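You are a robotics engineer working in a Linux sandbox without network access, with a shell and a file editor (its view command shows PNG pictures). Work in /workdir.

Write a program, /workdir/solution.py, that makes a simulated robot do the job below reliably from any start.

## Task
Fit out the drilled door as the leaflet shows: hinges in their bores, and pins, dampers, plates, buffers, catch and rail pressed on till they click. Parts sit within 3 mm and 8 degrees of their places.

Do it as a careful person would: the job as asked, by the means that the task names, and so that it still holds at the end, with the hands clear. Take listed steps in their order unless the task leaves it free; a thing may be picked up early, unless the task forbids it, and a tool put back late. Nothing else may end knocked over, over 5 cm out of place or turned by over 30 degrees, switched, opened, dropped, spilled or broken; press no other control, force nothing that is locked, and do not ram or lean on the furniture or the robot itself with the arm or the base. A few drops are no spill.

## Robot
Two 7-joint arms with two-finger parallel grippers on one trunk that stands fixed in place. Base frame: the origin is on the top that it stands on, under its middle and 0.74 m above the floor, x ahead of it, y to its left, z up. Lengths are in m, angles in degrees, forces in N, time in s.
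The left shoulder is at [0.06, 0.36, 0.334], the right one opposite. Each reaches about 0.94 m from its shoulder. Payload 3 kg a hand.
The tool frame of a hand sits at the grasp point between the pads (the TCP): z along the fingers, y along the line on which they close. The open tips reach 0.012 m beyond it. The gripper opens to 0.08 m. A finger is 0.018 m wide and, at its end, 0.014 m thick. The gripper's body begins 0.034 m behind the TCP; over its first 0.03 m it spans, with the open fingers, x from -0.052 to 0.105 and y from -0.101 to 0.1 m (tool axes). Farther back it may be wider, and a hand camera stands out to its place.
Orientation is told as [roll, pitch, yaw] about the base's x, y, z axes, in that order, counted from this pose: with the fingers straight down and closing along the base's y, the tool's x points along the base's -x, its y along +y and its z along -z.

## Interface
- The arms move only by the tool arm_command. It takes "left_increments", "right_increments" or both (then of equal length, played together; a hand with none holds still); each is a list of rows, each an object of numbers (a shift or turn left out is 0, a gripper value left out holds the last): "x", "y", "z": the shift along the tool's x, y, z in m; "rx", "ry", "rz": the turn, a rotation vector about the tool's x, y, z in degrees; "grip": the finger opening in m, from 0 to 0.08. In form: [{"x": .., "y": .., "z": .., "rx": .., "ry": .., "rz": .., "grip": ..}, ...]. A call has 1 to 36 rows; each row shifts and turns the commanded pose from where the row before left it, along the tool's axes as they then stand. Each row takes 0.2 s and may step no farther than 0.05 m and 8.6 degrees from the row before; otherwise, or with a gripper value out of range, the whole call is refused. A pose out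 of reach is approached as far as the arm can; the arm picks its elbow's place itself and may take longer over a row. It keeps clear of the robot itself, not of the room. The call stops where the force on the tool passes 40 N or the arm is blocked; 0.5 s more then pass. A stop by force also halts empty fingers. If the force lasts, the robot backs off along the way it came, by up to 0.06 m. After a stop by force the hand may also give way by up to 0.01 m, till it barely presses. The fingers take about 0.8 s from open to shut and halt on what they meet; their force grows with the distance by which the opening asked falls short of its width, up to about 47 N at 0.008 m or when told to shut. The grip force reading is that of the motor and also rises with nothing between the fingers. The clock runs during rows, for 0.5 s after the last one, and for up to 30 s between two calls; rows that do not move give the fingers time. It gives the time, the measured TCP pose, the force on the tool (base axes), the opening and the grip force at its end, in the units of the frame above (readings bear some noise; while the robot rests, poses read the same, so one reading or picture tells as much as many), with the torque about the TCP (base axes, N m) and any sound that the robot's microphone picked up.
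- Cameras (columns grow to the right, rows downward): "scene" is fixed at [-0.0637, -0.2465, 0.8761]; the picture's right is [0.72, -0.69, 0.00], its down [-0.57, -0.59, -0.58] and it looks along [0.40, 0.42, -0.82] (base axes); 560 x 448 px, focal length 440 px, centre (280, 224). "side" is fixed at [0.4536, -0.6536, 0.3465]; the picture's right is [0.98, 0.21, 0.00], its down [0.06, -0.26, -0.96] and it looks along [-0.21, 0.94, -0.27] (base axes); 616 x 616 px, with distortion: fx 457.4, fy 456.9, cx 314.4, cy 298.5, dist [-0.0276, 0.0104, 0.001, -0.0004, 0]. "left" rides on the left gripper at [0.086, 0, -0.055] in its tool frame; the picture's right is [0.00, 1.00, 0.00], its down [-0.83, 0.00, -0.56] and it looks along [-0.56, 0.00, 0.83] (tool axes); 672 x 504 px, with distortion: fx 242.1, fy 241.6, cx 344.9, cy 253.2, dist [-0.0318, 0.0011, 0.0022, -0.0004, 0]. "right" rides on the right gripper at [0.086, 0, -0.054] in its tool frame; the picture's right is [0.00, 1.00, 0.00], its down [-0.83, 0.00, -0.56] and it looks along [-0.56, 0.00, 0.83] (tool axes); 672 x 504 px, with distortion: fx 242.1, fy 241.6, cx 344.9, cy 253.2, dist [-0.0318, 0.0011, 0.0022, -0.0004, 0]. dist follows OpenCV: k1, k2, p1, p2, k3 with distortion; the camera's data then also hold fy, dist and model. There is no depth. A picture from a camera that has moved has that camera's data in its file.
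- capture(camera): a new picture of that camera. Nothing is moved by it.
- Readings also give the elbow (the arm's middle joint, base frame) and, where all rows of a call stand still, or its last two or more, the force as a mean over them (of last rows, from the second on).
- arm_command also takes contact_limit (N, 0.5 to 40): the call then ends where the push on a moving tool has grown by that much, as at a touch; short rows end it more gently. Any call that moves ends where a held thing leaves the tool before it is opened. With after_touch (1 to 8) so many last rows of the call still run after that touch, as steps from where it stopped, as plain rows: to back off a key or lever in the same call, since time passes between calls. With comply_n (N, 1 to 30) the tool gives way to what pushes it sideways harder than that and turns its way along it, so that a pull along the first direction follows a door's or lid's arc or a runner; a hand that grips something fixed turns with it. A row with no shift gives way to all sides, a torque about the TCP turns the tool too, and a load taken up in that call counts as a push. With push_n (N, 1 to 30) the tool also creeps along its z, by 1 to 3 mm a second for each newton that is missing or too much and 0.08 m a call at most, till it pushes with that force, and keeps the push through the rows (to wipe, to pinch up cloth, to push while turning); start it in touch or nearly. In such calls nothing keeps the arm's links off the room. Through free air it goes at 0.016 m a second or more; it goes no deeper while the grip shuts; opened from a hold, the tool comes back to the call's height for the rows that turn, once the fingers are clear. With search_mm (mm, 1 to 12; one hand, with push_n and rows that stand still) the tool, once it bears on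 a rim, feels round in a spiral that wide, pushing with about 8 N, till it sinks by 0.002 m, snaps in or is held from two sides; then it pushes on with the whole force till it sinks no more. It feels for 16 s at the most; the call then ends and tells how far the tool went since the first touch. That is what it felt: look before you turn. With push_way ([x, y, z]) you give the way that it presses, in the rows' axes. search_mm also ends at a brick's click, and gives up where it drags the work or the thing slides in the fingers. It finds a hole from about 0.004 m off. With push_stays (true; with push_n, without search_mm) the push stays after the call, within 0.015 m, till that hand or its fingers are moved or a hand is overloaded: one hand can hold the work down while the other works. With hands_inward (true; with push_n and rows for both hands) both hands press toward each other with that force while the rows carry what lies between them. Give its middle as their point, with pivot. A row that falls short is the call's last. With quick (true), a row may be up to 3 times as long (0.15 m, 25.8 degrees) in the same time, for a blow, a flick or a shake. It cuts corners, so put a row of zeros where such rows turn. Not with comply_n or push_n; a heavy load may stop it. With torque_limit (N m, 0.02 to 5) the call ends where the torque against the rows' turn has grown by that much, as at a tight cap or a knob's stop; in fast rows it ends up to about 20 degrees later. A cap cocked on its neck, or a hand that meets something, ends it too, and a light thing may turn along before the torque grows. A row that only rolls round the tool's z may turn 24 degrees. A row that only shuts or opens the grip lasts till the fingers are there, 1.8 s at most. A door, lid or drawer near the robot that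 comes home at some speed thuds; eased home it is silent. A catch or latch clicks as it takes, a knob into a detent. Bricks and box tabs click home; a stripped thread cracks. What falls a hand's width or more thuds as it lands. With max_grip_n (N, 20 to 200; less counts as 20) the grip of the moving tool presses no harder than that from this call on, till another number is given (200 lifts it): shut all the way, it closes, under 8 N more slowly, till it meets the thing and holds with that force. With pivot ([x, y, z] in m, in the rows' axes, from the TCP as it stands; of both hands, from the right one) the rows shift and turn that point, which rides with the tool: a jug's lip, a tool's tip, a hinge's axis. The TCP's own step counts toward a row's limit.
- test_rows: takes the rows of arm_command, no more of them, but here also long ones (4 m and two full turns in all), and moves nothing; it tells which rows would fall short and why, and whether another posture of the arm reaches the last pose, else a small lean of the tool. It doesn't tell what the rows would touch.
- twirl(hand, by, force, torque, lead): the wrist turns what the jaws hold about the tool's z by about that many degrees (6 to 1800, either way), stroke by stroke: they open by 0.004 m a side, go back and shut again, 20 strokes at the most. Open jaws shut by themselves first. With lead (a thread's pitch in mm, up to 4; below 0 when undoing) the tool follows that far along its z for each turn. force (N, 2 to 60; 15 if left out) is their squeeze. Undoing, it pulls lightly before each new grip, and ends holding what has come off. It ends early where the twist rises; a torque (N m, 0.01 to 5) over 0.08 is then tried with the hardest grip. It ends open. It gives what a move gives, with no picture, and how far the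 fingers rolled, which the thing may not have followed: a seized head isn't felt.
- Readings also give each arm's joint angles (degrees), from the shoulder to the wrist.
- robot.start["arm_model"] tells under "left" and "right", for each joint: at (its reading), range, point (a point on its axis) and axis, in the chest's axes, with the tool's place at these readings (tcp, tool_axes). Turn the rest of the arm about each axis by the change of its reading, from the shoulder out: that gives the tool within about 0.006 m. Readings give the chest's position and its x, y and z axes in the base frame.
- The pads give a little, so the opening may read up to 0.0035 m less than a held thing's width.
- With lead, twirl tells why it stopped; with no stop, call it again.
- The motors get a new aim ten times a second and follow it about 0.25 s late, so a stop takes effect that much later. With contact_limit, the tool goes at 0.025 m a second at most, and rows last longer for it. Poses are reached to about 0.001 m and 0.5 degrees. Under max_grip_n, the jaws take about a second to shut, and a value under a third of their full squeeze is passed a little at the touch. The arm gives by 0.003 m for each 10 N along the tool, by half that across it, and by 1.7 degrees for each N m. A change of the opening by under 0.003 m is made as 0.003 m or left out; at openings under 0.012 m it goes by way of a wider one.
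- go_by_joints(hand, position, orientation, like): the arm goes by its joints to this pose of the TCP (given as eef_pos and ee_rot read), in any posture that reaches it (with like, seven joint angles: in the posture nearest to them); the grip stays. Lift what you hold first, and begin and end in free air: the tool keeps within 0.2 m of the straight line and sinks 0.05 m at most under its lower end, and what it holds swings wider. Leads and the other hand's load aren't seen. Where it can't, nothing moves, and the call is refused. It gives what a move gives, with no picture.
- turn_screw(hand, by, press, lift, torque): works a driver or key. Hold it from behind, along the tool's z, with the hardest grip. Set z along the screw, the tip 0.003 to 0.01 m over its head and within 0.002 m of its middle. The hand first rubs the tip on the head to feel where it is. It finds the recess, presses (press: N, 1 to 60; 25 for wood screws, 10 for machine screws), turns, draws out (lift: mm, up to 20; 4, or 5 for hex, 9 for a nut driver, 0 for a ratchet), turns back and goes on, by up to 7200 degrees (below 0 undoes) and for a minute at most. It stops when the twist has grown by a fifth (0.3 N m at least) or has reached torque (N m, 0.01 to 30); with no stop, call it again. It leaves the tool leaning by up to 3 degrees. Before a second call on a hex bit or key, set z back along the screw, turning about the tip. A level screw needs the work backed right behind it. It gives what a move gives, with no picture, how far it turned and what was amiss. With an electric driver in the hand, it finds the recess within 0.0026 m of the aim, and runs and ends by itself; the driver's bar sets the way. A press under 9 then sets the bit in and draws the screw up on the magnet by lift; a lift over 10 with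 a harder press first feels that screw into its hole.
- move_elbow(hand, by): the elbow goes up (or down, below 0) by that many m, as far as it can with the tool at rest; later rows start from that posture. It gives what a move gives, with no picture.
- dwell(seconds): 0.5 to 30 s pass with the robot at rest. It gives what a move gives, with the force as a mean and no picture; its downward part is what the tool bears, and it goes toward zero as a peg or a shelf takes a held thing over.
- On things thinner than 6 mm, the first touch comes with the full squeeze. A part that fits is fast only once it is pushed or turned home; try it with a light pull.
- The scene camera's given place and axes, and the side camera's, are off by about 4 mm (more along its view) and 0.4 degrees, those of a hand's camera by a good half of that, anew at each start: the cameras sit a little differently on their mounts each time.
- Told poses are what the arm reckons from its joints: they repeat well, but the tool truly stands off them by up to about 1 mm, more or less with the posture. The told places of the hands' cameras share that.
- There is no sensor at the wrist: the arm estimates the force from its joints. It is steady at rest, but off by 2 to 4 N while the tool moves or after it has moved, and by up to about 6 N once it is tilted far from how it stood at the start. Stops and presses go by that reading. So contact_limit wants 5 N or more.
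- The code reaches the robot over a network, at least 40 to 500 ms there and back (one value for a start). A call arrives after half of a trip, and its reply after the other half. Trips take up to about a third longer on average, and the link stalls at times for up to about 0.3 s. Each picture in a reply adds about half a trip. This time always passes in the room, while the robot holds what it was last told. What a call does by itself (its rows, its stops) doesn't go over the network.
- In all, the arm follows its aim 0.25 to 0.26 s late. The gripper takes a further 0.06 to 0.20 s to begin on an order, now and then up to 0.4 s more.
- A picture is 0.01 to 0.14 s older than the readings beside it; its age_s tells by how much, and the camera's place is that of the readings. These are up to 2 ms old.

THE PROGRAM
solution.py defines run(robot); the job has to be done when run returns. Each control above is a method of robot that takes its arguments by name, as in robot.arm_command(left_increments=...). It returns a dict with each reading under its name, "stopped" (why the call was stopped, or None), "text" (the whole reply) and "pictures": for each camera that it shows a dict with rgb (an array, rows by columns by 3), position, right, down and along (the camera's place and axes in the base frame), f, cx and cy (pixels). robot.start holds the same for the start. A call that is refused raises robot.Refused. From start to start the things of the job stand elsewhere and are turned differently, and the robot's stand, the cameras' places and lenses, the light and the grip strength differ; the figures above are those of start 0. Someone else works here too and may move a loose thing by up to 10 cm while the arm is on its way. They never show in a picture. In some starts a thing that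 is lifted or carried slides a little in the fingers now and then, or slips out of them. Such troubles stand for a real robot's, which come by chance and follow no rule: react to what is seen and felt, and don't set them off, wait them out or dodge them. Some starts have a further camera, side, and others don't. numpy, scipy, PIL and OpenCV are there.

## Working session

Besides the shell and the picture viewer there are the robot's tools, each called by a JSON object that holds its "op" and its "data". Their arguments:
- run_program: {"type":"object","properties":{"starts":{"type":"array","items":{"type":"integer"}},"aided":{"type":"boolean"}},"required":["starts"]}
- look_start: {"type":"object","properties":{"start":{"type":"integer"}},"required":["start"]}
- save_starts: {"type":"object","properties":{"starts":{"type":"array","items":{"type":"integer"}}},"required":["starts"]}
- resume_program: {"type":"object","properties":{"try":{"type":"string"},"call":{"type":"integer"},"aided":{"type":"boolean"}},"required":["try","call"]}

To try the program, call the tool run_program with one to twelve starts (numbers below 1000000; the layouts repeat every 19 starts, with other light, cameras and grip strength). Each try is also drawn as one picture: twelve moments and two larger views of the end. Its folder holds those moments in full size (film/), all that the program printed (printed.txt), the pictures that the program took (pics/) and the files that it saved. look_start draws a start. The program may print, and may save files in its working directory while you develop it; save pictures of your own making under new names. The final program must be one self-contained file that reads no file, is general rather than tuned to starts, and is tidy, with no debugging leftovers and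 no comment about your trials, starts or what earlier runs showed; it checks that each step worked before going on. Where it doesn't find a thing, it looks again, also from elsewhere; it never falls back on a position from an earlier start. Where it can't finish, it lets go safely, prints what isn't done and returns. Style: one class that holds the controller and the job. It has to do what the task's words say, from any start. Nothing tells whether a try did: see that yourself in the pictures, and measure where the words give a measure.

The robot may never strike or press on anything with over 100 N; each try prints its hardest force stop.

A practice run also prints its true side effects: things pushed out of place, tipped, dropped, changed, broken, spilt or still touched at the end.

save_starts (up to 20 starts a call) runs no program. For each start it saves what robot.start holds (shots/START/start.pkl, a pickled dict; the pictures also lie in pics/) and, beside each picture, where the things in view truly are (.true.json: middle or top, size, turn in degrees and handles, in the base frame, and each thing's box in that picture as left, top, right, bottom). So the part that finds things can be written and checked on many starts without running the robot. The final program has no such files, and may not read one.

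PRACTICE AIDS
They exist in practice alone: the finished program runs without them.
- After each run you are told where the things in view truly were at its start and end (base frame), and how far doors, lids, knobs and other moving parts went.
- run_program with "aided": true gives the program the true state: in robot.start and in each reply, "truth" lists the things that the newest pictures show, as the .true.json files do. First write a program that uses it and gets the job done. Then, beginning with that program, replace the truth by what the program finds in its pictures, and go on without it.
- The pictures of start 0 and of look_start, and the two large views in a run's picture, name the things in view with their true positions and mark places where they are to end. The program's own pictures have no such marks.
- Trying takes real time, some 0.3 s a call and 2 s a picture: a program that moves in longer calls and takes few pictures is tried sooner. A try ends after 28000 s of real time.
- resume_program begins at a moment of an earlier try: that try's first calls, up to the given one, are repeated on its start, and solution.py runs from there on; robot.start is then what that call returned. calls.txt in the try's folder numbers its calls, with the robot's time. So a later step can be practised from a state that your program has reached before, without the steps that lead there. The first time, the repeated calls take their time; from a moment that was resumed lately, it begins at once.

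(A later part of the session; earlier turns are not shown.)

```bash
cd /workdir; sed -n 1,330p dev/src/d_ctl.py
```

```text
from c_vis import *

# ---------------------------------------------------------------- the controller and the job

CAMERA = at(86, 0, -55) @ turn(Y, -34) @ turn(Z, 90)
STAND_OFF, HOVER = 35, 14


def ceiling(height):
    """The space under a height, for the arms to keep out of while it is not known what stands there."""
    return box(0, 900, -1000, 1000, 0, height)


def tilt(poses):
    """How far the tools point away from straight down."""
    return np.degrees(np.arccos(np.clip(-poses[..., 2, 2], -1, 1)))


def crowding(gap, least, scale):
    """The cost of coming this close to something."""
    return np.where(gap > least, 3 * np.exp((least - np.maximum(gap, least)) / scale), np.inf)


def centre(thing):
    return put(thing.pose, thing.shape.middle)


class DoorFitter:
    def __init__(self, robot):
        self.robot = robot
        self.random = np.random.default_rng(0)
        self.arms, self.fixed = [], [TABLE, *TRUNK]
        for name, model in robot.start["arm_model"].items():
            sign = np.sign(model["axis"][0][2])
            shoulder = 1000 * np.add(robot.start["chest position"], model["point"][1])
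            self.arms.append(Record(name=name, signs=np.array([sign, 1] * 3 + [sign]), limits=np.array(model["range"]),
                                    shoulder=shoulder, side=np.sign(shoulder[1]), correction=np.eye(4), load=None,
                                    parked=np.array([-45, -30, 0, 141, 0, 69, 0.0])))
            foot = shift(shoulder * [1, 1, 0])
            self.fixed += [cylinder(66, 0, 280, foot), cylinder(98, 0, 150, foot), box(-160, -40, -95, 95, 0, 120, foot)]
        self.unknown = ceiling(290)
        self.board = self.door = self.leaflet = None
        self.parts, self.doubts = [], []
        self.steps = [[Record(shape=form, pose=pose, part=None, tries=0) for form, pose in step] for step in STEPS]
        self.clicks = 0
        self.note(robot.start)

    # ------------------------------------------------------------ what is where

    def things(self, *but):
        return [thing for thing in (self.board, self.door, self.leaflet, *self.parts)
                if thing and not any(thing is one for one in but)]

    def scenery(self, *but):
        return np.concatenate([self.fixed] + [place(thing.pose, thing.shape.solids) for thing in self.things(*but)])

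    def supports(self):
        return np.concatenate([[TABLE]] + [place(thing.pose, thing.shape.solids) for thing in (self.board, self.door)])

    def other(self, arm):
        return self.arms[arm is self.arms[0]]

    def body(self, arm):
        upper, lower, _ = arm_solids(arm, arm.joints)
        return np.concatenate([upper, lower, place(arm.pose, hand_solids(arm.opening))])

    def add_part(self, form, pose, score):
        self.parts.append(Record(shape=form, pose=pose, rating=score, seat=None, tries=0, moves=0))
        self.log("found", form.name, centre(self.parts[-1]), score)
        return self.parts[-1]

    def forget(self, part):
        self.parts = [one for one in self.parts if one is not part]
        if part.seat:
            part.seat.part = None

    def note(self, reply):
        for arm in self.arms:
            roll, pitch, yaw = reply[arm.name + "_ee_rot"]
            pose = (shift(1000 * np.array(reply[arm.name + "_eef_pos"]))
                    @ turn(Z, yaw) @ turn(Y, pitch) @ turn(X, roll) @ DOWN)
            if arm.load:
                arm.load.pose = pose @ inv(arm.pose) @ arm.load.pose
            arm.pose = pose
            arm.joints = np.array(reply[arm.name + "_joint angles"])
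            arm.opening = 1000 * reply[arm.name + "_finger_gap"]
            arm.force = np.array(reply[arm.name + "_contact_force"])
        self.clicks += sum(row.count("snap") + row.count("click") for row in reply["text"].splitlines()
                           if row.startswith("heard"))
        return reply

    # ------------------------------------------------------------ moving

    def command(self, arm, rows, **options):
        return self.note(self.robot.arm_command(**{arm.name + "_increments": rows}, **options))

    def glide(self, arm, goal, step=15, **options):
        """Moves the tool in a straight line; tells whether the move ran to its end."""
        change = inv(arm.pose) @ goal
        spin = turn_vector(change)
        count = int(max(norm(change[:3, 3]) / step, norm(spin) / 6)) + 1
        rows = [dict(zip(("x", "y", "z", "rx", "ry", "rz"),
                         np.r_[put(turn(spin, -i / count), change[:3, 3]) / 1000 / count, spin / count].tolist()))
                for i in range(count)]
        return not self.command(arm, rows, **options)["stopped"]

    def steer(self, arm, goal):
        """Brings the tool precisely to a pose close by, through free air."""
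        for _ in range(3):
            self.glide(arm, goal)
            if norm((arm.pose - goal)[:2, 3]) < 0.35:
                return
        if norm((arm.pose - goal)[:3, 3]) > 2:
            raise Setback("the hand does not get where it should")

    def lift(self, arm, height):
        if height > 0:
            self.glide(arm, at(z=height) @ arm.pose)

    def grip(self, arm, opening):
        self.command(arm, [{"grip": float(min(opening, 80)) / 1000}])

    def spread(self, arm):
        """Opens the fingers out of the camera's view, well above the table."""
        if arm.opening < 70:
            self.lift(arm, 115 - arm.pose[2, 3])
            self.grip(arm, 80)

    def room(self, arm, joints):
        """The clearance of the arm and its load at each of these joint angles: from things and from the unknown."""
        upper, lower, tool = arm_solids(arm, joints)
        carried = hand_solids(arm.opening)
        if arm.load:
            carried = np.concatenate([carried, place(inv(arm.pose) @ arm.load.pose, arm.load.shape.solids)])
        lower, partner = np.concatenate([lower, place(tool, carried)], 1), self.body(self.other(arm))
        known = clearance(lower, np.concatenate([self.scenery(arm.load), partner]))
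        return np.array([np.minimum(known, clearance(upper, partner)), clearance(lower, self.unknown)])

    def passable(self, arm, start, end):
        """Whether the direct way keeps well clear of things, and leaves and enters the low space steeply."""
        joints = np.linspace(start, end, int(abs(end - start).max() / 1.5) + 4)
        spots, room = arm_frames(arm, joints)[-1][:, :2, 3], self.room(arm, joints)
        needed = [room[:, [i]] + [norm(joints - joints[i], axis=1) / 2, 2 * norm(spots - spots[i], axis=1) - 30]
                  for i in (0, -1)]
        return (room > np.minimum(np.minimum(*needed), [[20], [0]]) - 1.5).all()

    def route(self, arm, goal):
        """Joint angles to pass through on a free and low way to the goal, or None."""
        if self.passable(arm, arm.joints, goal):
            return [goal]
        ends = np.array([arm.joints, goal])
        tools = arm_frames(arm, ends)[-1]
        raised = combine(shift(np.outer([25, 50, 80, 120, 200], Z)), tools)
        backed = (tools @ shift(np.outer([40, 100], -Z))[:, None]).reshape(-1, 4, 4)
        spots = self.random.uniform([250, -350, 120], [480, 350, 400], (60, 3)) + arm.shoulder * Y / 2
        aloft = shift(spots) @ turn(Z, self.random.uniform(-150, 150, 60)) @ DOWN
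        nodes, cost = best_postures(arm, np.concatenate([raised, backed, aloft]), np.tile(ends, (37, 1)), pull=0.05)
        nodes = nodes[np.isfinite(cost)]
        nodes = np.concatenate([ends, nodes[(self.room(arm, nodes).T > [10, 0]).all(1)]])
        toll = 15 + arm_frames(arm, nodes)[-1][:, 2, 3] / (4 if arm.load else 20)
        queue, reached = [(0, 0, [0])], set()
        while queue:
            _, spent, path = heapq.heappop(queue)
            if path[-1] in reached or len(path) > 1 and not self.passable(arm, *nodes[path[-2:]]):
                continue
            if path[-1] == 1:
                return list(nodes[path[1:]])
            reached.add(path[-1])
            for i in set(range(len(nodes))) - reached if len(path) < 6 else ():
                total = spent + norm(nodes[i] - nodes[path[-1]]) + toll[i] * (i != 1)
                heapq.heappush(queue, (total + norm(nodes[i] - goal), total, path + [i]))

    def swing(self, arm, goal):
        """Goes straight to these joint angles in short legs; tells whether it arrived."""
        for joints in np.linspace(arm.joints, goal, int(abs(goal - arm.joints)[:6].max() / 45) + 2)[1:]:
            tool = arm_frames(arm, joints)[-1]
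            angles = Rotation.from_matrix((tool @ DOWN)[:3, :3]).as_euler("xyz", degrees=True)
            try:
                reply = self.note(self.robot.go_by_joints(hand=arm.name, position=(tool[:3, 3] / 1000).tolist(),
                                                          orientation=angles.tolist(), like=joints.tolist()))
            except self.robot.Refused:
                return False
            if reply["stopped"] or abs(arm.joints - joints).max() > 40:
                return False
        return True

    def travel(self, arm, goal):
        """Goes to these joint angles round all that is known; tells whether it arrived."""
        route = self.route(arm, goal)
        return bool(route) and all(self.swing(arm, joints) for joints in route)

    def go_to(self, arm, pose, like=None):
        joints, cost = best_postures(arm, pose[None], *((arm.joints, 0) if like is None else (like, 0.1)))
        if not (np.isfinite(cost[0]) and any(self.travel(arm, joints[0]) for _ in range(2))):
            raise Setback("no free way for the %s arm" % arm.name)

    def park(self, arm):
        if abs(arm.joints - arm.parked).max() > 10:
            self.go_to(arm, arm_frames(arm, arm.parked)[-1], arm.parked)

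    # ------------------------------------------------------------ looking

    def capture(self, arm):
        picture = self.robot.capture(camera=arm.name)["pictures"][arm.name]
        own = self.body(arm)
        own = own[norm(own[:, :3, 3] - put(arm.pose, CAMERA[:3, 3]), axis=1) > 50]
        return make_view(picture, arm.correction, np.concatenate([own, self.body(self.other(arm))]))

    def observe(self, arm, points, distance, count, target=None):
        """Takes pictures that show the points from about that distance and from different sides."""
        screens = np.concatenate([self.scenery(target), self.body(self.other(arm))])
        views, draw, size = [], self.random.uniform, 300
        while len(views) < count and size < 3000:
            tools = turn(Z, draw(-180, 180, size)) @ DOWN @ turn(Y, draw(-25, 45, size)) @ turn(X, draw(-20, 20, size))
            bearing = unit(np.c_[draw(-0.5, 0.5, size), draw(-0.45, 0.1, size), np.ones(size)])
            aim = put(CAMERA, bearing * distance * draw(0.9, 1.1 + size / 3000, (size, 1)))
            tools = shift(self.random.choice(points, size)) @ tools @ shift(-aim)
            hands = place(tools, hand_solids(arm.opening))
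            tools = tools[(clearance(hands, screens) >= 20) & (clearance(hands, self.unknown) > 2)]
            joints, cost = best_postures(arm, tools, arm.joints, pull=0.008)
            local = put(inv(tools @ CAMERA), points)
            worth = (abs(local[..., 0]) < 1.1 * local[..., 2]) & (abs(local[..., 1] / local[..., 2] + 0.35) < 0.55)
            worth = worth * np.minimum(1, distance / norm(local, axis=2)) ** 2
            eyes = (tools @ CAMERA)[:, None, :3, 3] + 0 * points
            for view in views:
                alike = (unit(eyes - points) * unit(view.pose[:3, 3] - points)).sum(2)
                near = np.minimum(1, distance / norm(view.pose[:3, 3] - points, axis=1)) ** 2
                worth *= 1 - in_sight(view, points, screens) * near * (0.4 + 0.55 * np.exp(4 * (alike - 1)))
            for i in np.nonzero(np.isfinite(cost))[0]:
                worth[i] *= ~blocked(points, eyes[i], screens)
            cost -= 3 * np.log(worth.mean(1) + 1e-9)
            order = np.argsort(cost)[:40]
            order = order[cost[order] < 40]
            if any(self.travel(arm, joints[i]) for i in order[self.room(arm, joints[order])[0] > 12][:4]):
                views.append(self.capture(arm))
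            else:
                size *= 3
        if not views:
            raise Setback("no place to look from")
        return views

    def close_views(self, arm, part, count):
        """Pictures of a part from near by, without the edges of other things."""
        views = self.observe(arm, centre(part) + grid(6, 6, 6).reshape(-1, 3)[::2] + 3 * Z, 150, count, part)
        return [without(view, self.things(part), self.scenery()) for view in views]

    def refit(self, thing, views, slack=(3, 3, 0.3, 0.02, 0.02, 1), sigmas=(4, 3, 2, 1.5, 1, 0.8), axes=np.eye(4)):
        """Corrects a thing's pose by these views; tells whether they show it there."""
        pose, matched, visible = fit(thing.shape, thing.pose, views, self.scenery(thing), slack, sigmas, axes)
        self.log("refit", thing.shape.name, (pose - thing.pose)[:3, 3], turn_vector(pose @ inv(thing.pose)), matched, visible)
        if matched <= 0.3 * visible:
            return False
        for part in self.parts if thing is self.door else ():
            if part.seat:
                part.pose = pose @ inv(thing.pose) @ part.pose
        thing.pose = pose
        return True

    def find_workplace(self):
        """Finds the board, the door and the leaflet from above."""
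        for arm in self.arms:
            self.lift(arm, 350 - arm.pose[2, 3])
        views = []
        for x, y in ((330, 150), (390, 0), (360, 300)):
            for arm in self.arms:
                self.park(self.other(arm))
                self.go_to(arm, at(x, y * arm.side, 380) @ DOWN)
                views.append(self.capture(arm))
            board = locate(BOARD, at(310, 0, 9), (72, 336), views, ())
            door = locate(DOOR, board[0] @ at(z=18), (48, 48), views, ())
            leaflet = locate(LEAFLET, board[0] @ at(170, 0, -9), (72, 120), views, ())
            self.log("workplace", [(pose[:3, 3], turn_vector(pose)[2].round(1), round(share, 2)) for pose, share in (board, door, leaflet)])
            if min(board[1], door[1], leaflet[1]) > 0.3:
                self.board, self.door, self.leaflet = (Record(shape=form, pose=found[0]) for form, found in (
                    (BOARD, board), (DOOR, door), (LEAFLET, leaflet)))
                self.unknown = ceiling(88)
                return
        raise Setback("the door is not to be seen")

    def calibrate(self, arm):
        """Learns how the camera sits on the hand, by turning the hand above the door."""
        self.park(self.other(arm))
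        poses = combine(self.door.pose, shift(grid(20, 90, 20) + 105 * Z), turn(Z, np.arange(0, 360, 45)), DOWN)
        joints, cost = best_postures(arm, poses, arm.joints, pull=0)
        turns = np.repeat(joints[np.argsort(cost)[:60], None], 4, 1)
        turns[..., 6] = arm.limits[6].mean() + np.array([-130, -45, 45, 130])
        room = self.room(arm, turns.reshape(-1, 7))[0].reshape(-1, 4)
        views = [self.capture(arm) for joints in turns[(room > 15).sum(1).argmax()]
                 if self.room(arm, joints[None])[0, 0] > 15 and self.travel(arm, joints)]
        pose, matched, visible = fit(DOOR, self.door.pose, views, self.scenery(self.door), (20, 20, 0.001, 0.2, 0.2, 5),
                                     (6, 5, 4, 3, 2, 1.5, 1, 1, 0.8, 0.8), calibrate=True)
        if len(views) < 3 or matched < 0.4 * visible:
            raise Setback("the %s camera cannot be calibrated" % arm.name)
        arm.correction = inv(views[0].told) @ views[0].pose
        self.door.pose = shift(pose[:3, 3]) @ turn(Z, turn_vector(pose)[2])
        self.log("calibrated", len(views), matched / visible, pose[:3, 3], turn_vector(pose), arm.correction[:3, 3], turn_vector(arm.correction) * 10)

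    def survey(self, arm, middle, reach, count):
        """Looks over an area afresh and notes the loose parts in it."""
        self.park(self.other(arm))
        self.spread(arm)
        points = grid(*reach, 3) + middle
        points[..., 2] = floor(points.reshape(-1, 3), self.supports()).reshape(points.shape[:2]) + 7
        ground = clearance(place(shift(points), [cylinder(1, 0, 1)]),
                           [*self.fixed[1:], *place(self.leaflet.pose, LEAFLET.solids)], 8.0) > 6
        views = self.observe(arm, points[::14, ::14][ground[::14, ::14]] + 15 * Z, 250, count)
        for thing in self.board, self.door, self.leaflet:
            self.refit(thing, views, (3, 3, 0.001, 0.001, 0.001, 1))
        self.parts = [part for part in self.parts
                      if part.seat or (abs(centre(part) - middle)[:2] > np.subtract(reach, 15)).any()]
        self.find_rail(views)
        screens = self.scenery()
        views = [without(view, self.things(), screens) for view in views]
        for rated, form, pose in discover(points, ground, views, self.supports(), screens):
            if all(clearance(place(pose, form.solids), place(part.pose, part.shape.solids)) > -1 for part in self.parts):
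                self.add_part(form, pose, rated)

    def find_rail(self, views):
        if not any(part.shape is RAIL for part in self.parts):
            self.add_part(RAIL, self.board.pose @ at(0, -315, 5) @ turn(Z, 90), 0)

    def survey_table(self):
        for arm in self.arms:
            self.survey(arm, put(self.board.pose, [15, 275 * arm.side, 0]), (315, 300), 7)

    def look_round(self, spot):
        """Looks afresh at the place from which a part has gone."""
        self.doubts.append(spot)
        arms = sorted(self.arms, key=lambda arm: abs(norm((spot - arm.shoulder)[:2]) - 450))
        self.survey(arms[0], spot, (140, 140), 4)
```

```bash
cd /workdir; sed -n 330,640p dev/src/d_ctl.py
```

```text
        self.survey(arms[0], spot, (140, 140), 4)

    def inspect(self, arm, part):
        """Makes sure from close by what a loose part is and how it lies."""
        self.park(self.other(arm))
        self.spread(arm)
        views = self.close_views(arm, part, 3)
        if part.shape is RAIL:
            found = self.refit(part, views, (2, 2, 1, 1, 1, 1))
        else:
            readings = recognise(SMALL_PARTS, centre(part), views, self.supports(), self.scenery(part))
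            self.log("inspect", part.shape.name, [(round(r), f.name, round(p[2, 2], 1)) for r, f, p in readings[:4]], put(readings[0][2], readings[0][1].middle))
            part.rating, form, pose = readings[0]
            found = part.rating > form.radius
            if found:
                part.shape, part.pose = form, settled(form, pose)
        if not found:
            self.forget(part)
            self.look_round(centre(part))
            raise Setback("the %s is not where it was" % part.shape.name)

    # ------------------------------------------------------------ planning

    def ways(self, arm, poses, grasps, part, rise, least=0.4):
        """For each grasp, the easiest of the part's poses to use it at: cost, pose and joint angles.

        The hand has to be free to rise by so much and to back off along its fingers.
        """
        obstacles = self.scenery(part)
        tools, which = combine(poses, grasps["pose"]), np.tile(np.arange(len(grasps)), len(poses))
        alive = np.nonzero((tilt(tools) < 50) & (abs(tools[:, 2, 1]) < 0.45))[0]
        hands = np.concatenate([fingers(grasps["width"] + SPREAD), np.tile(grown(PALM, 2), (len(grasps), 1, 1, 1))], 1)
        alive = alive[clearance(place(tools[alive], hands[which[alive]]), obstacles, 2.0) > least]
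        tools, which = tools[alive], which[alive]
        gap = np.min([clearance(place(moved, hands[which]), obstacles, 7.0) for moved in (
            at(z=4) @ tools, at(z=rise / 2) @ tools, at(z=rise) @ tools, tools @ at(z=-STAND_OFF / 2),
            tools @ at(z=-STAND_OFF))], 0)
        joints, strain = best_postures(arm, tools, arm.joints, pull=0)
        partner = arm_solids(self.other(arm), self.other(arm).parked)[0]
        found = Record(cost=np.full((len(poses), len(grasps)), np.inf), joints=np.zeros((len(poses), len(grasps), 7)))
        found.joints.reshape(-1, 7)[alive] = joints
        found.cost.flat[alive] = (grasps["cost"][which] + (tilt(tools) / 35) ** 2 + crowding(gap, least, 1.5) + strain
                                  + crowding(clearance(arm_solids(arm, joints)[1], [*obstacles, *partner], 40.0), 5, 10))
        best = found.cost.argmin(0), np.arange(len(grasps))
        return Record(cost=found.cost[best], poses=poses[best[0]], joints=found.joints[best])

    def target(self, seat):
        return self.door.pose @ seat.pose

    def fitting_costs(self, arm, part, seat):
        """How hard it is to fit the part with each of its grasps."""
        form = part.shape
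        cost, fitting = np.full(len(form.grasps), np.inf), form.grasps["use"] == FITTING
        cost[fitting] = self.ways(arm, self.target(seat) @ form.symmetry, form.grasps[fitting], part,
                                  form.travel + HOVER).cost
        return cost

    def meeting(self, giver, part, grasp, onward):
        """How to pass a part held by this grasp to the other hand, given the onward costs of that hand's grasps."""
        form, taker, draw = part.shape, self.other(giver), self.random.integers
        choices = np.repeat(np.argsort(onward)[:80], len(form.symmetry))
        choices = self.random.permutation(choices[np.isfinite(onward[choices])])[:500]
        takes = form.grasps[choices]
        takes["pose"] = form.symmetry[draw(len(form.symmetry), size=len(takes))] @ takes["pose"]
        hands = np.concatenate([fingers(takes["width"] + SPREAD), np.tile(grown(PALM, 4), (len(takes), 1, 1, 1))], 1)
        giving = place(grasp["pose"], hand_solids(grasp["width"]))
        leaving = place(grasp["pose"] @ shift([0 * Z, -15 * Z]), hand_solids(grasp["width"] + SPREAD)).reshape(-1, 4, 4)
        gap = np.minimum(clearance(place(takes["pose"] @ at(z=-15), hands), giving, 8.0),
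                         clearance(place(takes["pose"], hands), [*giving, *leaving], 8.0))
        cost = onward[choices] + crowding(gap, 1.2, 2)
        if not np.isfinite(cost).any():
            return Record(cost=np.inf)
        k = self.random.choice(np.argsort(cost)[:min(25, np.isfinite(cost).sum())], 4000)
        spots = self.random.uniform([230, -120, 110], [400, 120, 220], (4000, 3))
        poses = shift(spots) @ turn(Rotation.random(4000, self.random).as_rotvec(degrees=True))
        gives, gets = poses @ grasp["pose"], poses @ takes["pose"][k]
        cost = (cost[k] + (tilt(gives) / 70) ** 2 + (tilt(gets) / 70) ** 2 + spots[:, 2] / 200
                + giver.side * (gives[:, 1, 2] - gets[:, 1, 2]) + 1.5)
        i = np.argsort(cost)[:400]
        (give_joints, give_strain), (get_joints, get_strain) = (
            best_postures(arm, tools[i], arm.joints, pull=0) for arm, tools in ((giver, gives), (taker, gets)))
        cost, plans = cost[i] + give_strain + get_strain, [Record(cost=np.inf)]
        for j in np.argsort(cost)[:min(40, np.isfinite(cost).sum())]:
            limbs = [np.concatenate(arm_solids(arm, joints[j])[:2]) for arm, joints in ((giver, give_joints), (taker, get_joints))]
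            palms = [place(tools[i[j]], PALM) for tools in (gives, gets)]
            gap = min(clearance(limbs[0], [*limbs[1], *palms[1]], 60.0), clearance(limbs[1], palms[0], 60.0),
                      clearance(np.concatenate([limbs[0][3:], limbs[1][3:], *palms]), self.scenery(part), 60.0),
                      clearance(np.concatenate(palms), self.unknown, 60.0) + 25)
            plans.append(Record(cost=cost[j] + crowding(gap, 20, 15), pose=poses[i[j]], grasp=takes[k[i[j]]],
                                give_joints=give_joints[j], get_joints=get_joints[j]))
        return min(plans, key=lambda plan: plan.cost)

    def plan(self, part, seat, arms):
        """Which of the arms takes a loose part and how: to fit it, to pass it on, or to lay it in the open."""
        form, plans = part.shape, []
        onward = {arm.name: self.fitting_costs(arm, part, seat) for arm in self.arms}

        def picks(arm, poses, grasps):
            ways = self.ways(arm, poses, grasps, part, 60)
            grasps = grasps.copy()
            grasps["pose"] = inv(part.pose) @ ways.poses @ grasps["pose"]
            return ways.cost + self.random.uniform(0, 0.1 + part.tries, len(grasps)), grasps, ways.joints

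        def consider(i, use, rest):
            plans.append(Record(cost=cost[i] + rest, arm=arm, grasp=grasps[i], use=use, joints=joints[i]))

        for arm in arms:
            cost, grasps, joints = picks(arm, part.pose @ form.symmetry, form.grasps)
            direct = (cost + onward[arm.name]).argmin()
            consider(direct, FITTING, onward[arm.name][direct])
            consider(cost.argmin(), MOVING, 17 + 10 * part.moves)
            left, theirs = cost.copy(), onward[self.other(arm).name]
            left[grasps["use"] == FITTING] += 2
            for _ in range(8):
                i = left.argmin()
                if left[i] + theirs.min() + 5 < min(plan.cost for plan in plans):
                    consider(i, PASSING, 2 + self.meeting(arm, part, grasps[i], theirs).cost)
                left += 2 * (norm(form.grasps["pose"] - form.grasps["pose"][i], axis=(1, 2)) < 8)
                left[i] = np.inf
        for count in 3000, 30000:
            for arm in arms if min(plan.cost for plan in plans) > 18 + count / 4000 else ():
                cost, grasps, joints = picks(arm, part.pose[None], rough_grasps(form, part.pose, self.random.uniform, count))
                consider(cost.argmin(), MOVING, 18 + 10 * part.moves)
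        self.log("plans", form.name, [(p.arm.name[0], "MPF"[p.use], round(float(p.cost), 1)) for p in plans])
        best = min(plans, key=lambda plan: plan.cost)
        if not np.isfinite(best.cost):
            raise Setback("no way to take the %s" % form.name)
        return best

    # ------------------------------------------------------------ handling

    def held(self, arm):
        """The grasp by which the arm holds its load now."""
        grasp = np.array([arm.grasp])
        grasp["pose"] = inv(arm.load.pose) @ arm.pose
        return grasp

    def take(self, arm, part, grasp, joints):
        """Closes the fingers on a part, after a last look at it."""
        hold, width = grasp["pose"], grasp["width"]
        self.grip(arm, width + SPREAD)
        self.go_to(arm, part.pose @ hold @ at(z=-STAND_OFF), joints)
        before = centre(part)
        view = without(self.capture(arm), self.things(part), self.scenery())
        if not self.refit(part, [view], (0.5, 0.5, 0.3, 0.3, 0.3, 1), (3, 2, 1.5, 1, 0.8)) or norm(centre(part) - before) > 2.5:
            raise Setback("the %s has been moved" % part.shape.name)
        self.steer(arm, part.pose @ hold @ at(z=-14))
        self.glide(arm, part.pose @ hold, step=2, contact_limit=6)
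        miss = inv(part.pose @ hold) @ arm.pose
        self.log("reached", miss[:3, 3], turn_vector(miss))
        if norm(miss[:3, 3]) < 3.5:
            self.grip(arm, 0)
        if abs(arm.opening - width + 0.5) > 2:
            self.withdraw(arm, width)
            raise Setback("the fingers do not close on the %s" % part.shape.name)
        part.pose = arm.pose @ inv(hold @ shift(miss[:3, 3] * [1, 0, 1]) @ turn(turn_vector(miss) * Y))
        arm.load, arm.grasp = part, grasp

    def withdraw(self, arm, width):
        """Opens the fingers and backs off."""
        arm.load = None
        self.grip(arm, width + SPREAD)
        self.glide(arm, arm.pose @ at(z=-STAND_OFF), step=8)

    def fetch(self, seat):
        """Picks up a part for the seat; gives the arm that holds it."""
        part = self.choose(seat.shape)
        part.tries += 1
        plan = self.plan(part, seat, self.arms)
        for arms in self.arms, None:
            looking = plan.arm
            self.inspect(looking, part)
            self.compare(part)
            if part.shape is not seat.shape:
                raise Setback("that is no %s" % seat.shape.name)
            plan = self.plan(part, seat, arms or [looking])
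            if plan.arm is looking:
                break
        self.take(plan.arm, part, plan.grasp, plan.joints)
        part.next = plan.use
        self.glide(plan.arm, at(z=30) @ plan.arm.pose, step=5)
        return plan.arm

    def choose(self, form):
        """The most promising loose part of a kind."""
        loose = [part for part in self.parts if part.shape is form and not part.seat]
        if not loose:
            self.survey_table()
            raise Setback("no %s in sight" % form.name)
        return max(loose, key=lambda part: part.rating / form.radius - part.tries - sum(
            norm(centre(part) - spot) < 15 for spot in self.doubts))

    def track(self, arm, view):
        """Finds how the load sits between the pads; tells by how much that has changed."""
        part = arm.load
        before = part.pose
        if not self.refit(part, [view], (0.6, 0.2, 0.6, 0.5, 2, 0.5), (4, 3, 2, 1.5, 1, 0.8), arm.pose):
            raise Setback("the %s is not seen between the fingers" % part.shape.name)
        return abs(put(part.pose, part.shape.edges[:, :3]) - put(before, part.shape.edges[:, :3])).max()

    def hand_over(self, giver, seat):
        """Passes the load to the other hand; gives that arm."""
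        part, taker = giver.load, self.other(giver)
        plan = self.meeting(giver, part, self.held(giver)[0], self.fitting_costs(taker, part, seat))
        if not np.isfinite(plan.cost):
            raise Setback("the hands cannot meet")
        self.park(taker)
        self.go_to(giver, plan.pose @ inv(part.pose) @ giver.pose, plan.give_joints)
        self.spread(taker)
        if not self.refit(part, self.close_views(taker, part, 2), (2, 2, 2, 1.5, 1.5, 1.5)):
            raise Setback("the %s is not seen between the fingers" % part.shape.name)
        self.take(taker, part, plan.grasp, plan.get_joints)
        self.withdraw(giver, giver.grasp["width"])
        part.next = FITTING
        self.park(giver)
        return taker

    def put_down(self, arm):
        """Lays the load on a free place of the door, where both hands can get at it."""
        part, form = arm.load, arm.load.shape
        spots = put(self.door.pose, [[x, y, 0] for x in (25, -55) for y in (0, 30, -30, 110, -110)])
        free = clearance(place(shift(spots), [cylinder(form.radius, 1, 30)]), self.scenery(part, self.door, self.board), 40.0)
        spot = spots[(free - np.arange(len(spots)) + self.random.uniform(0, 5 * part.moves, len(spots))).argmax()]
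        rests = [poses for poses in resting_poses(form, spot, self.supports()) if poses[0, 2, 3] > spot[2] - 1]
        way = self.ways(arm, at(z=1.5) @ combine(np.concatenate(rests), form.symmetry), self.held(arm), part, 40, 0.1)
        if not np.isfinite(way.cost[0]):
            raise Setback("no place to lay the %s" % form.name)
        goal = way.poses[0] @ inv(part.pose) @ arm.pose
        self.go_to(arm, at(z=12) @ goal, way.joints[0])
        self.glide(arm, at(z=-4) @ goal, step=1, contact_limit=5)
        self.withdraw(arm, arm.grasp["width"])
        part.moves, part.tries = part.moves + 1, 0

    def insert(self, arm, seat):
        """Sets the load on its seat and pushes it home."""
        part, form = arm.load, seat.shape
        self.park(self.other(arm))
        way = self.ways(arm, self.target(seat) @ form.symmetry, self.held(arm), part, form.travel + HOVER, -0.5)
        if not np.isfinite(way.cost[0]):
            part.next = PASSING
            raise Setback("the %s cannot be fitted as it is held" % form.name)
        turned = inv(self.target(seat)) @ way.poses[0]

        def above(height):
            return at(z=height) @ self.target(seat) @ turned @ inv(part.pose) @ arm.pose

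        def height():
            return (part.pose - self.target(seat))[2, 3]

        self.go_to(arm, above(form.travel + HOVER), way.joints[0])
        view = self.capture(arm)
        self.track(arm, view)
        if not self.refit(self.door, [view], (3, 3, 1, 0.02, 0.02, 1)):
            raise Setback("the door has been moved")
        self.compare(part)
        self.steer(arm, above(form.travel + 3))
        clicks = self.clicks
        self.glide(arm, above(-2), step=2, contact_limit=8)
        self.log("height", height(), "of", form.travel)
        down = (-arm.pose[2, :3]).tolist()
        if height() > form.travel - 1.5:
            self.command(arm, [{}] * 3, push_n=10, search_mm=4, push_way=down)
            self.log("searched", height(), (part.pose - self.target(seat))[:2, 3])
            self.glide(arm, at(z=-height() - 2) @ arm.pose, step=2, contact_limit=8)
        if form is not HINGE and self.clicks == clicks:
            self.glide(arm, at(z=-min(height(), 12) - 14) @ arm.pose, step=1, contact_limit=30)
        self.log("pressed", height(), (part.pose - self.target(seat))[:2, 3], self.clicks - clicks)
        if height() > 2 and self.clicks == clicks:
            self.glide(arm, at(z=form.travel + HOVER - height()) @ arm.pose, step=3)
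            raise Setback("the %s does not go in" % form.name)
        self.withdraw(arm, arm.grasp["width"])
        part.seat, seat.part, part.pose = seat, part, self.target(seat)
        view = self.capture(arm)
        self.refit(self.door, [view], (3, 3, 1, 0.02, 0.02, 1))
        self.refit(part, [view], (0.3, 0.3, 3, 1, 1, 1))
        self.compare(part)
        self.log("SEATED", form.name, self.clicks - clicks)

    # ------------------------------------------------------------ the job

    def advance(self, seat):
        """Does the next thing that brings a part nearer to the seat."""
        arm = next((arm for arm in self.arms if arm.load), None)
        if not arm:
            self.fetch(seat)
        elif arm.opening < arm.grasp["width"] - 3:
            part, arm.load = arm.load, None
            self.forget(part)
            raise Setback("the %s has slipped away" % part.shape.name)
        elif arm.load.next == FITTING:
            self.insert(arm, seat)
        elif arm.load.next == PASSING:
            self.hand_over(arm, seat)
        else:
            self.put_down(arm)

    def fill(self, seat):
        while not seat.part and seat.tries < 4:
            try:
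                self.advance(seat)
            except Setback as reason:
                seat.tries += 1
                self.log("SETBACK", reason)
            self.checkpoint()
```

```bash
cd /workdir; cat dev/job.py dev/dv.py dev/devkit.py dev/lg.sh dev/pt.py dev/lay.py; ls runs; ls runs/012_start11 | head -30
```

```text
from dv import *
def main(robot,ck=None,upto=99,order=None):
    if ck: c=Dev.resume(Spy(robot),'/workdir/runs/'+ck)
    else:
        c=Dev(Spy(robot)); c.find_workplace()
        for a in c.arms: c.calibrate(a)
        c.survey_table(); c.checkpoint()
    seats=[s for st in c.steps for s in st]
    for i in order or range(min(upto,len(seats))):
        seats[i].tries=0; c.fill(seats[i])
        if not seats[i].part: print('failed at',i,seats[i].shape.name); break
"""dev subclass: logging and recording"""
from devkit import *
from d_ctl import *
import inspect as insp
NAMES={'cup hinge':HINGE,'hinge damper':DAMPER,'cross plate':PLATE,'locking pin':PIN,'door buffer':BUFFER,'catch button':CATCH,'glove rail':RAIL}
SH={f.name:f for f in SMALL_PARTS+(RAIL,BOARD,DOOR,LEAFLET)}
class Dev(DoorFitter):
    k=0; save=True
    def log(s,*a,dump=None):
        s.robot.log('   ',*[round(float(x),2) if isinstance(x,np.floating) else x for x in a])
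        if dump and s.save: pickle.dump(dump,open('d%03d.pkl'%s.k,'wb'))
    def capture(s,arm):
        r=s.robot.capture(camera=arm.name); s.k+=1
        own=s.body(arm); own=own[norm(own[:,:3,3]-put(arm.pose,CAMERA[:3,3]),axis=1)>50]
        scr=np.concatenate([own,s.body(s.other(arm))])
        tag='/'.join(f.function for f in insp.stack(0)[5:0:-1] if f.function not in('run','<listcomp>','observe','<module>','_run_code','_run_module_as_main','fill','advance'))
        pic=dict(r['pictures'][arm.name])
        if s.save:
            pickle.dump(dict(pic=pic,screens=scr,arm=arm.name,tag=tag,T=arm.pose,q=arm.joints,opening=arm.opening,truth=r.get('truth'),corr=arm.correction,
             things=[(t.shape.name,t.pose) for t in s.things()],load=arm.load and (arm.load.shape.name,arm.load.pose)),open('v%03d.pkl'%s.k,'wb'))
        s.robot.log('    view',s.k,tag)
        return make_view(pic,arm.correction,scr)
    def compare(s,part):
        T=[t for t in s.robot.truth or () if NAMES.get(t['name']) is part.shape]
        if T:
            t=min(T,key=lambda t:norm(np.array(t['centre'])*1000-centre(part)))
            s.log('TRUTH',part.shape.name,np.array(t['centre'])*1000,'yaw',t['yaw'],'tilt',t['tilt'],'mine-true',centre(part)-np.array(t['centre'])*1000,'my tilt %.0f yaw %.0f'%(180-tilt(part.pose),np.degrees(np.arctan2(part.pose[1,0],part.pose[0,0]))-90))

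    def checkpoint(s):
        if not s.save: return
        d={k:v for k,v in vars(s).items() if k!='robot'}
        with open('ck%04d.pkl'%s.robot.n,'wb') as f: P(f).dump(d)
        s.robot.log('    CHECKPOINT',s.robot.n)
    @classmethod
    def resume(cls,robot,path):
        s=cls.__new__(cls); s.__dict__.update(U(open(path,'rb')).load()); s.robot=robot; robot.n=int(path[-8:-4]); return s
class P(pickle.Pickler):
    def persistent_id(s,o): return o.name if isinstance(o,Record) and hasattr(o,'edges') else None
class U(pickle.Unpickler):
    def persistent_load(s,n): return SH[n]
"""dev only: logging robot proxy"""
import sys,time,pickle,json,os; sys.path.insert(0,'/workdir/dev/src')
import numpy as np
np.set_printoptions(precision=1,suppress=True,linewidth=200)
class Spy:
    def __init__(s,robot):
        s._r=robot; s.start=robot.start; s.Refused=robot.Refused; s.f=open('log.txt','w'); s.t0=time.time(); s.n=0; s.npic=0; s.truth=robot.start.get('truth'); s.last=robot.start
    def log(s,*a):
        print(*[round(x,2) if isinstance(x,float) else x for x in a],file=s.f,flush=True)
    def __getattr__(s,name):
        fn=getattr(s._r,name)
        def call(**kw):
            s.n+=1
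            try: r=fn(**kw)
            except s.Refused as e:
                s.n-=1; s.log('#-',name,'REFUSED',e,{k:(np.round(v,3).tolist() if isinstance(v,list) and not isinstance(v[0],dict) else v) for k,v in kw.items()}); raise
            if 'truth' in r: s.truth=r['truth']
            if name=='capture':
                s.npic+=1; return r
            if name=='test_rows':
                s.log('#%d'%s.n,name,r['text']); return r
            s.last=r
            h=kw.get('hand') or ('right' if 'right_increments' in kw else 'left')
            rows=kw.get(h+'_increments',[])
            d=np.array([sum(w.get(k,0) for w in rows)*1000 for k in 'xyz'])
            opt={k:(np.round(v,2).tolist() if k=='push_way' else v) for k,v in kw.items() if k not in ('hand','position','orientation','like',h+'_increments')}
            extra=[l for l in r['text'].split('\n') if not l.startswith(('left_','right_','chest','time','left j','right j'))]
            extra=' | '.join(extra).replace("the force on the tool changed by as much as was asked; the commanded pose now lies on the row's line, as far along as the tool got",'TOUCH')
            p=np.array(r[h+'_eef_pos'])*1000
            if name=='go_by_joints': what='J err %s dq %.0f'%(p-np.array(kw['position'])*1000,abs(np.array(kw['like'])-r[h+'_joint angles']).max())
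            else: what='%s x%d %s %s'%(d,len(rows),[round(w['grip']*1000,1) for w in rows if 'grip' in w][:1] or '',opt or '')
            s.log('#%d t%.0f w%.0f'%(s.n,r['time'],time.time()-s.t0),h[0].upper(),what,'->',p,np.round(r[h+'_ee_rot'],1),'F',np.array(r[h+'_contact_force']),'gap %.1f'%(r[h+'_finger_gap']*1000),'q',np.round(r[h+'_joint angles']).astype(int).tolist(),extra)
            return r
        return call
#!/bin/bash
# lg.sh run [from call] [to call]: compact log
awk -v a=${2:-0} -v b=${3:-99999} '/^#[0-9]/{n=substr($1,2)+0} n>=a&&n<=b' /workdir/runs/$1*/log.txt | sed -e 's/ q \[[^]]*\]//' -e 's/np.float64//g' -e 's/  */ /g' -e 's/\[ /[/g' -e 's/head pan, tilt: \[[^]]*\]//' -e 's/stopped in row/row/' -e 's/ w[0-9]* / /' -e "s/'contact_limit'/cl/" | cut -c1-${W:-190}
"""offline planner test on true layouts"""
from vt2 import *
from fake import Fake
def truepose(t,rng):
    f=NAMES[t['name']]; c=np.array(t['centre'])*1000
    if t['tilt']<5: T=turn(Z,t['yaw']+90)
    elif t['tilt']>170: T=turn(X,180)
    elif f.shaft: T=turn(Z,t['yaw'])@turn(Y,90)
    elif t['tilt']>80:
        down={'hinge':[1,0,.035],'damper':[Y,X,-Y][rng.integers(3)] if c[2]%9>1.5 and c[2]%9<2.5 else X,'plate':X}[f.name]
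        T=np.eye(4); T[:3,:3]=Rotation.align_vectors([-Z],[down])[0].as_matrix(); T=turn(Z,t['yaw'])@T
    else: T=turn(X,t['tilt']*(-1 if c[1]>400 else 1))@turn(Z,t['yaw']+90)
    return shift(c)@T@shift(-f.middle+1.25*Z*(f.shaft>0))
def setup(n):
    fk=Fake(n); c=Dev(Spy(fk)); c.save=False; fk.c.arms=c.arms; fk.arm={a.name:a for a in c.arms}; c.log=lambda *a,**k:0
    y0,W=nominal(n); c.board,c.door,c.leaflet=W[:3]; c.add_part(RAIL,W[3].pose,0); rng=np.random.default_rng(n)
    for t in layout(n):
        if t['name'] in NAMES and t['name']!='glove rail': c.add_part(NAMES[t['name']],truepose(t,rng),50)
    c.unknown=ceiling(88)
    return c
if __name__=='__main__':
  for n in map(int,sys.argv[1:]):
    c=setup(n); print('==',n)
    for st in c.steps:
        for seat in st:
            L=[p for p in c.parts if p.shape is seat.shape and not p.seat]
            if not L: continue
            p=L[0]; t0=time.time(); out=[]; c.log=lambda *a,**k:out.append(a)
            try: pl=c.plan(p,seat,c.arms); r='%s %s %.1f tilt %.0f w%.1f'%(pl.arm.name,'MPF'[pl.use],pl.cost,tilt(p.pose@pl.grasp['pose']),pl.grasp['width'])
            except Setback as e: r=str(e)
            print('%-7s %s t%3.0f  %-32s %.0fs '%(p.shape.name,centre(p).round(),180-tilt(p.pose),r,time.time()-t0),' '.join('%s%s%.0f'%x for x in out[0][2]),flush=True)
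            p.seat=seat; seat.part=p; p.pose=c.target(seat)
import json,glob,numpy as np
def layout(s):
    best={}
    L=[]
    for f in glob.glob(f'/workdir/shots/{s}/pics/*.true.json'):
        for t in json.load(open(f))['things']:
            if not any(t['name']==u['name'] and np.allclose(t['centre'],u['centre'],atol=.002) for u in L): L.append(t)
    return L
if __name__=='__main__':
  for s in range(19):
    L=layout(s); y0=[t for t in L if t['name']=='glove rail'][0]['centre'][1]*1000+315
    print('==',s,'y0',y0)
    for n in ('cup hinge','hinge damper','cross plate','locking pin','door buffer','catch button','door leaflet'):
        print('   ',n[:12].ljust(12),' | '.join('%4d %4d %2d y%4d t%3d'%(*np.round(np.array(t['centre'])*1000),t['yaw'],t['tilt']) for t in L if t['name']==n))
002_start0
003_start0
004_start0
005_start2
006_start4
007_start4
008_start0
009_start11
009_start17
009_start3
010_start4
011_start4
012_start11
012_start16
calls.txt
ck0078.pkl
ck0097.pkl
ck0109.pkl
ck0130.pkl
ck0140.pkl
ck0158.pkl
ck0163.pkl
ck0185.pkl
ck0197.pkl
film
film.png
log.txt
pics
printed.txt
solution.py
v001.pkl
v002.pkl
v003.pkl
v004.pkl
v005.pkl
v006.pkl
v007.pkl
v008.pkl
v009.pkl
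v010.pkl
v011.pkl
v012.pkl
v013.pkl
v014.pkl
```

```bash
cd /workdir; grep -l "heard" runs/*/* 2>/dev/null | head; grep -h -o ".\{0,160\}heard.\{0,80\}" runs/00[67]*/printed.txt runs/00[67]*/log.txt 2>/dev/null | head -8; W=260 dev/lg.sh 012_start11 141 185 | sed 's/stops so far.*//' | head -90
```

```text
runs/006_start4/printed.txt
grip l [386.2 152.7  54.7] [0.4, 3.3, -0.3] F [-1.8, -0.6, 0.3] gap 39.6 0.1 q [ 16  13  14 155  -7  15  36] t 67.7 ['heard: snap']
#141 t287 L J err [0. 0.4 0.1] dq 1 -> [491.5 387.9 250.3] [-0.8 6.7 21.8] F [-0.1 0.1 -0.4] gap 23.5 
#142 t288 L J err [-0.2 0.4 0.1] dq 0 -> [335.2 635.9 381.4] [-0.1 0.1 45. ] F [0.8 -0.9 0. ] gap 23.5 
#143 t290 R J err [0.3 1. -0.2] dq 2 -> [463.1 -310.1 248.6] [-21.7 7.2 14.8] F [1. -1.4 2.4] gap 80.1 
#144 t292 R J err [0.2 0.3 0. ] dq 0 -> [214.3 -15.8 126.6] [-20.1 13.3 84. ] F [0.9 -0.9 1.9] gap 80.1 
 view 37 fetch/inspect/close_views
#146 t294 R J err [-0.2 0.6 0.1] dq 2 -> [197.9 -28.2 114.8] [-6.4 5.4 39.5] F [0.6 -0.7 1.3] gap 80.1 
#147 t296 R J err [0. 0.3 -0.5] dq 4 -> [201. -42.1 107.9] [3. 10.5 -7.8] F [-1.1 -2.2 0.1] gap 80.1 
 view 38 fetch/inspect/close_views
#149 t300 R J err [0.7 0.5 0.3] dq 1 -> [211.9 -59.7 115. ] [0.9 -17. 95.1] F [-0.2 -1.5 -0.3] gap 80.1 
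 view 39 fetch/inspect/close_views
 inspect pin [(42, 'pin', (-0.1)), (21, 'pin', (-1.0)), (20, 'pin', (-0.0)), (20, 'pin', (1.0))] [165. -89.2 16.3]
 TRUTH pin [165. -88. 15.] yaw 23.0 tilt 90 mine-true [0. -1.2 1.3] my tilt 97 yaw 21
 plans pin [('l', 'F', inf), ('l', 'M', 19.1), ('r', 'F', inf), ('r', 'M', 19.0), ('r', 'P', 14.2), ('r', 'P', 16.6), ('r', 'P', inf), ('r', 'P', inf), ('r', 'P', 15.7), ('r', 'P', 14.0)]
#151 t309 R [0 0 0] x1 [14.0] -> [211.9 -59.7 115. ] [0.9 -17. 95.1] F [-0.2 -1.5 -0.3] gap 13.8 
#152 t310 R J err [0. 1.1 -0.2] dq 1 -> [211.5 -58.6 139.4] [0.9 -17. 95.1] F [-0.6 -1.4 0.4] gap 13.8 
#153 t315 R J err [-0. 0.7 0.1] dq 5 -> [163. -83.3 60.9] [-0.1 6.8 -69.2] F [0. -2. 1.7] gap 13.8 
 view 40 main/fetch/take
 refit pin [-0.3 0. -0.1] [-0. -0. 0.4] 52.14 95.87
#155 t316 R [-0.6 -0.5 21.1] x2 -> [161.8 -81.7 40.2] [0.1 6.8 -68.6] F [-1.3 0.1 0.9] gap 13.8 
#156 t318 R [-0. 0. 14.4] x8 {cl: 6} -> [161. -80.3 25.5] [0. 6.9 -68.5] F [-1.3 -0.5 0.5] gap 13.8 
 reached [-0.1 -0.3 0.4] [0. 0.1 -0.1]
#157 t319 R [0 0 0] x1 [0.0] -> [161. -80.4 25.4] [0. 6.8 -68.6] F [-1.5 -0.5 0.3] gap 6.0 
#158 t321 R [3.6 -0. -29.8] x6 -> [161.2 -80.4 55.4] [0. 6.9 -68.5] F [0.3 -2.1 1. ] gap 6.0 
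 CHECKPOINT 158
#159 t324 R J err [0.4 0.1 0.4] dq 0 -> [190.4 -26. 169.1] [8.5 25.4 -46.3] F [-1. -1.5 0.7] gap 6.0 
#160 t325 R J err [0.4 0.7 0.3] dq 2 -> [241.9 -68.7 236.9] [18. 14. -25.1] F [-0.9 -0.5 1. ] gap 6.0 
#161 t327 R J err [0.1 0.4 -0.4] dq 0 -> [281.2 -193. 228.9] [-0.1 0. -21.3] F [0.5 -0.1 1.7] gap 6.0 
#162 t329 R J err [-0.2 -0.4 0. ] dq 0 -> [341.5 -183.8 157.7] [-11.5 5.9 12.4] F [-0.8 -1.8 3.5] gap 6.0 
#163 t331 R J err [-0.3 -0. -0.2] dq 1 -> [386.7 -70.9 139.6] [0.2 -0.2 54.2] F [0.6 -2.4 0.4] gap 6.0 
#- go_by_joints REFUSED it found no way there; nothing moved {'hand': 'right', 'position': [0.335, -0.065, 0.198], 'orientation': [46.776, -32.482, 62.205], 'like': [-70.886, 19.746, 98.744, 151.737, 48.229, 49.925, -85.0]}
#- go_by_joints REFUSED it found no way there; nothing moved {'hand': 'right', 'position': [0.335, -0.065, 0.198], 'orientation': [46.776, -32.482, 62.205], 'like': [-70.886, 19.746, 98.744, 151.737, 48.229, 49.925, -85.0]}
 SETBACK no free way for the right arm
 CHECKPOINT 163
#164 t333 R J err [-0.3 0. 0.6] dq 3 -> [345.3 21.9 187. ] [6.7 -25. 64.1] F [0.4 -0.2 -0.8] gap 6.0 
#165 t334 L [0 0 0] x1 [80.0] -> [335.4 635.5 381.3] [0. 0.1 44.9] F [0.9 -0.1 0.3] gap 79.9 
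#166 t336 L J err [-0.1 -0.1 0.1] dq 0 -> [458.7 390.9 299. ] [-6.9 16.1 36.8] F [-0.2 2. -0.5] gap 79.9 
#167 t339 L J err [0.5 1.1 0.2] dq 1 -> [387.6 125. 222.7] [2.4 33.9 34.8] F [-0.4 2. 0. ] gap 79.9 
 view 41 hand_over/close_views
#169 t341 L J err [0.3 1. -0.2] dq 3 -> [449.6 78.1 240.8] [20.1 25.4 69.9] F [-0.4 1.8 0.1] gap 79.9 
 view 42 hand_over/close_views
 refit pin [0.6 -0.9 0.1] [-0.5 0.3 -0.2] 59.89 131.13
#171 t342 L [0 0 0] x1 [19.0] -> [449.5 78.2 240.8] [20. 25.5 69.8] F [-0.4 1.7 0. ] gap 18.9 
#172 t345 L J err [0.2 0.8 -0.2] dq 1 -> [409.2 322.1 291.7] [-0.2 0. 81.6] F [1.3 -1. 0. ] gap 18.9 
#173 t346 L J err [0.3 0.1 0.1] dq 2 -> [366.8 228.3 168.9] [26.4 23.3 96.7] F [-0.3 2.3 0.6] gap 18.9 
#174 t348 L J err [0.8 0.3 -0.1] dq 2 -> [366.7 79. 195.7] [68.8 54.3 145.2] F [-1.4 5.5 -2.3] gap 18.9 
 view 43 main/hand_over/take
 refit pin [-0. -0.5 0.2] [0. -0. -0.1] 24.02 65.16
#176 t349 L [0.1 0.5 22.1] x2 -> [359.1 58.8 190.8] [68.9 54.3 145.8] F [-0.6 6.6 -1.6] gap 18.9 
#177 t350 L [1. -0.4 0. ] x1 -> [360.3 58.4 191.9] [68.5 53.9 145.1] F [-0.9 4.9 -2.6] gap 18.9 
#178 t351 L [-0.6 0. 0.2] x1 -> [360.3 58.4 191.8] [69.1 54.3 145.7] F [-0.9 5. -2.5] gap 18.9 
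#179 t354 L [-0.6 0.1 14.2] x8 {cl: 6} -> [355.1 44.4 188.2] [68.6 53.9 145.3] F [-0.3 6.8 -2.5] gap 18.9 
 reached [-0.2 0.4 0.9] [0.1 -0.2 -0.2]
#180 t355 L [0 0 0] x1 [0.0] -> [355.2 44.6 188.2] [68.5 54. 145.2] F [-0.2 5.7 -2.1] gap 11.2 
#181 t356 R [0 0 0] x1 [14.0] -> [345.5 21.4 186.5] [6.7 -24.8 64. ] F [0.3 -1.3 -0.9] gap 13.9 
#182 t357 R [0. -0. -35.] x5 -> [342.9 6. 217.6] [6.8 -24.8 64. ] F [-0.9 -0.7 0. ] gap 14.1 
#183 t360 R J err [-0.3 -0.1 -0. ] dq 7 -> [459.1 -234.9 140. ] [1.8 1. 30. ] F [-0.2 -1. 2. ] gap 14.1 
#184 t362 R J err [0. -0.3 0.2] dq 2 -> [460.9 -484.4 231.2] [-8.3 5.8 -9.2] F [0.7 -1. 1. ] gap 14.1 
#185 t364 R J err [-0. 0.1 0.5] dq 0 -> [335.4 -635.2 381.8] [0.1 -0.3 -45.1] F [0.1 -1.3 2.4] gap 14.1 
 CHECKPOINT 185
 SETBACK no free way for the left arm
 CHECKPOINT 185
 SETBACK no free way for the left arm
 CHECKPOINT 185
```

```bash
cd /workdir; head -c 1500 runs/012_start11/calls.txt; echo; tail -n 30 runs/012_start11/calls.txt | cut -c1-250; cat runs/012_start11/printed.txt | head
```

```text
1 1.2 s arm_command
2 3.9 s go_by_joints
3 6.5 s go_by_joints
4 8.0 s go_by_joints
5 9.5 s go_by_joints
6 9.5 s capture
7 11.5 s go_by_joints
8 13.5 s go_by_joints
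9 16.2 s go_by_joints
10 18.0 s go_by_joints
11 18.1 s capture
12 27.7 s go_by_joints
13 30.4 s go_by_joints
14 33.2 s go_by_joints
15 36.0 s go_by_joints
16 36.1 s capture
17 39.0 s go_by_joints
18 39.1 s capture
19 42.0 s go_by_joints
20 42.0 s capture
21 44.9 s go_by_joints
22 45.0 s capture
23 47.1 s go_by_joints
24 49.0 s go_by_joints
25 51.3 s go_by_joints
26 53.5 s go_by_joints
27 55.6 s go_by_joints
28 55.7 s capture
29 58.5 s go_by_joints
30 58.6 s capture
31 61.5 s go_by_joints
32 61.6 s capture
33 64.5 s go_by_joints
34 64.5 s capture
35 66.9 s go_by_joints
36 68.7 s go_by_joints
37 70.5 s go_by_joints
38 73.0 s go_by_joints
39 73.1 s capture
40 75.1 s go_by_joints
41 76.9 s go_by_joints
42 76.9 s capture
43 80.0 s go_by_joints
44 80.1 s capture
45 82.5 s go_by_joints
46 85.2 s go_by_joints
47 85.3 s capture
48 88.6 s go_by_joints
49 90.7 s go_by_joints
50 91.8 s go_by_joints
51 91.8 s capture
52 94.5 s go_by_joints
53 94.5 s capture
54 97.8 s go_by_joints
55 99.2 s go_by_joints
56 99.2 s capture
57 126.5 s go_by_joints
58 128.8 s go_by_joints
59 131.8 s go_by_joints
60 133.4 s go_by_joints
61 133.4 s capture
62 135.6 s go_by_joints
63 137.2 s go_by_joints
64 137.3 s capture
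65 139.4 s go_by_joints
66 139.5 s capture
67 142.8 s go_by_joints
68 145.6 s go_by_joints
69 145.6 s capture
70 147.9 s go_by_join
168 338.7 s capture
169 340.7 s go_by_joints
170 340.7 s capture
171 342.5 s arm_command
172 344.6 s go_by_joints
173 346.3 s go_by_joints
174 348.1 s go_by_joints
175 348.1 s capture
176 349.3 s arm_command
177 350.0 s arm_command
178 350.8 s arm_command
179 353.7 s arm_command
180 354.8 s arm_command
181 355.8 s arm_command
182 357.3 s arm_command
183 359.5 s go_by_joints
184 362.1 s go_by_joints
185 363.9 s go_by_joints
186 372.8 s go_by_joints
187 374.3 s go_by_joints
188 375.8 s go_by_joints
189 377.3 s go_by_joints
190 378.9 s go_by_joints
191 378.9 s capture
192 379.9 s arm_command
193 380.6 s arm_command
194 381.4 s arm_command
195 382.8 s arm_command
196 386.7 s arm_command
197 388.8 s arm_command
failed at 2 pin
```

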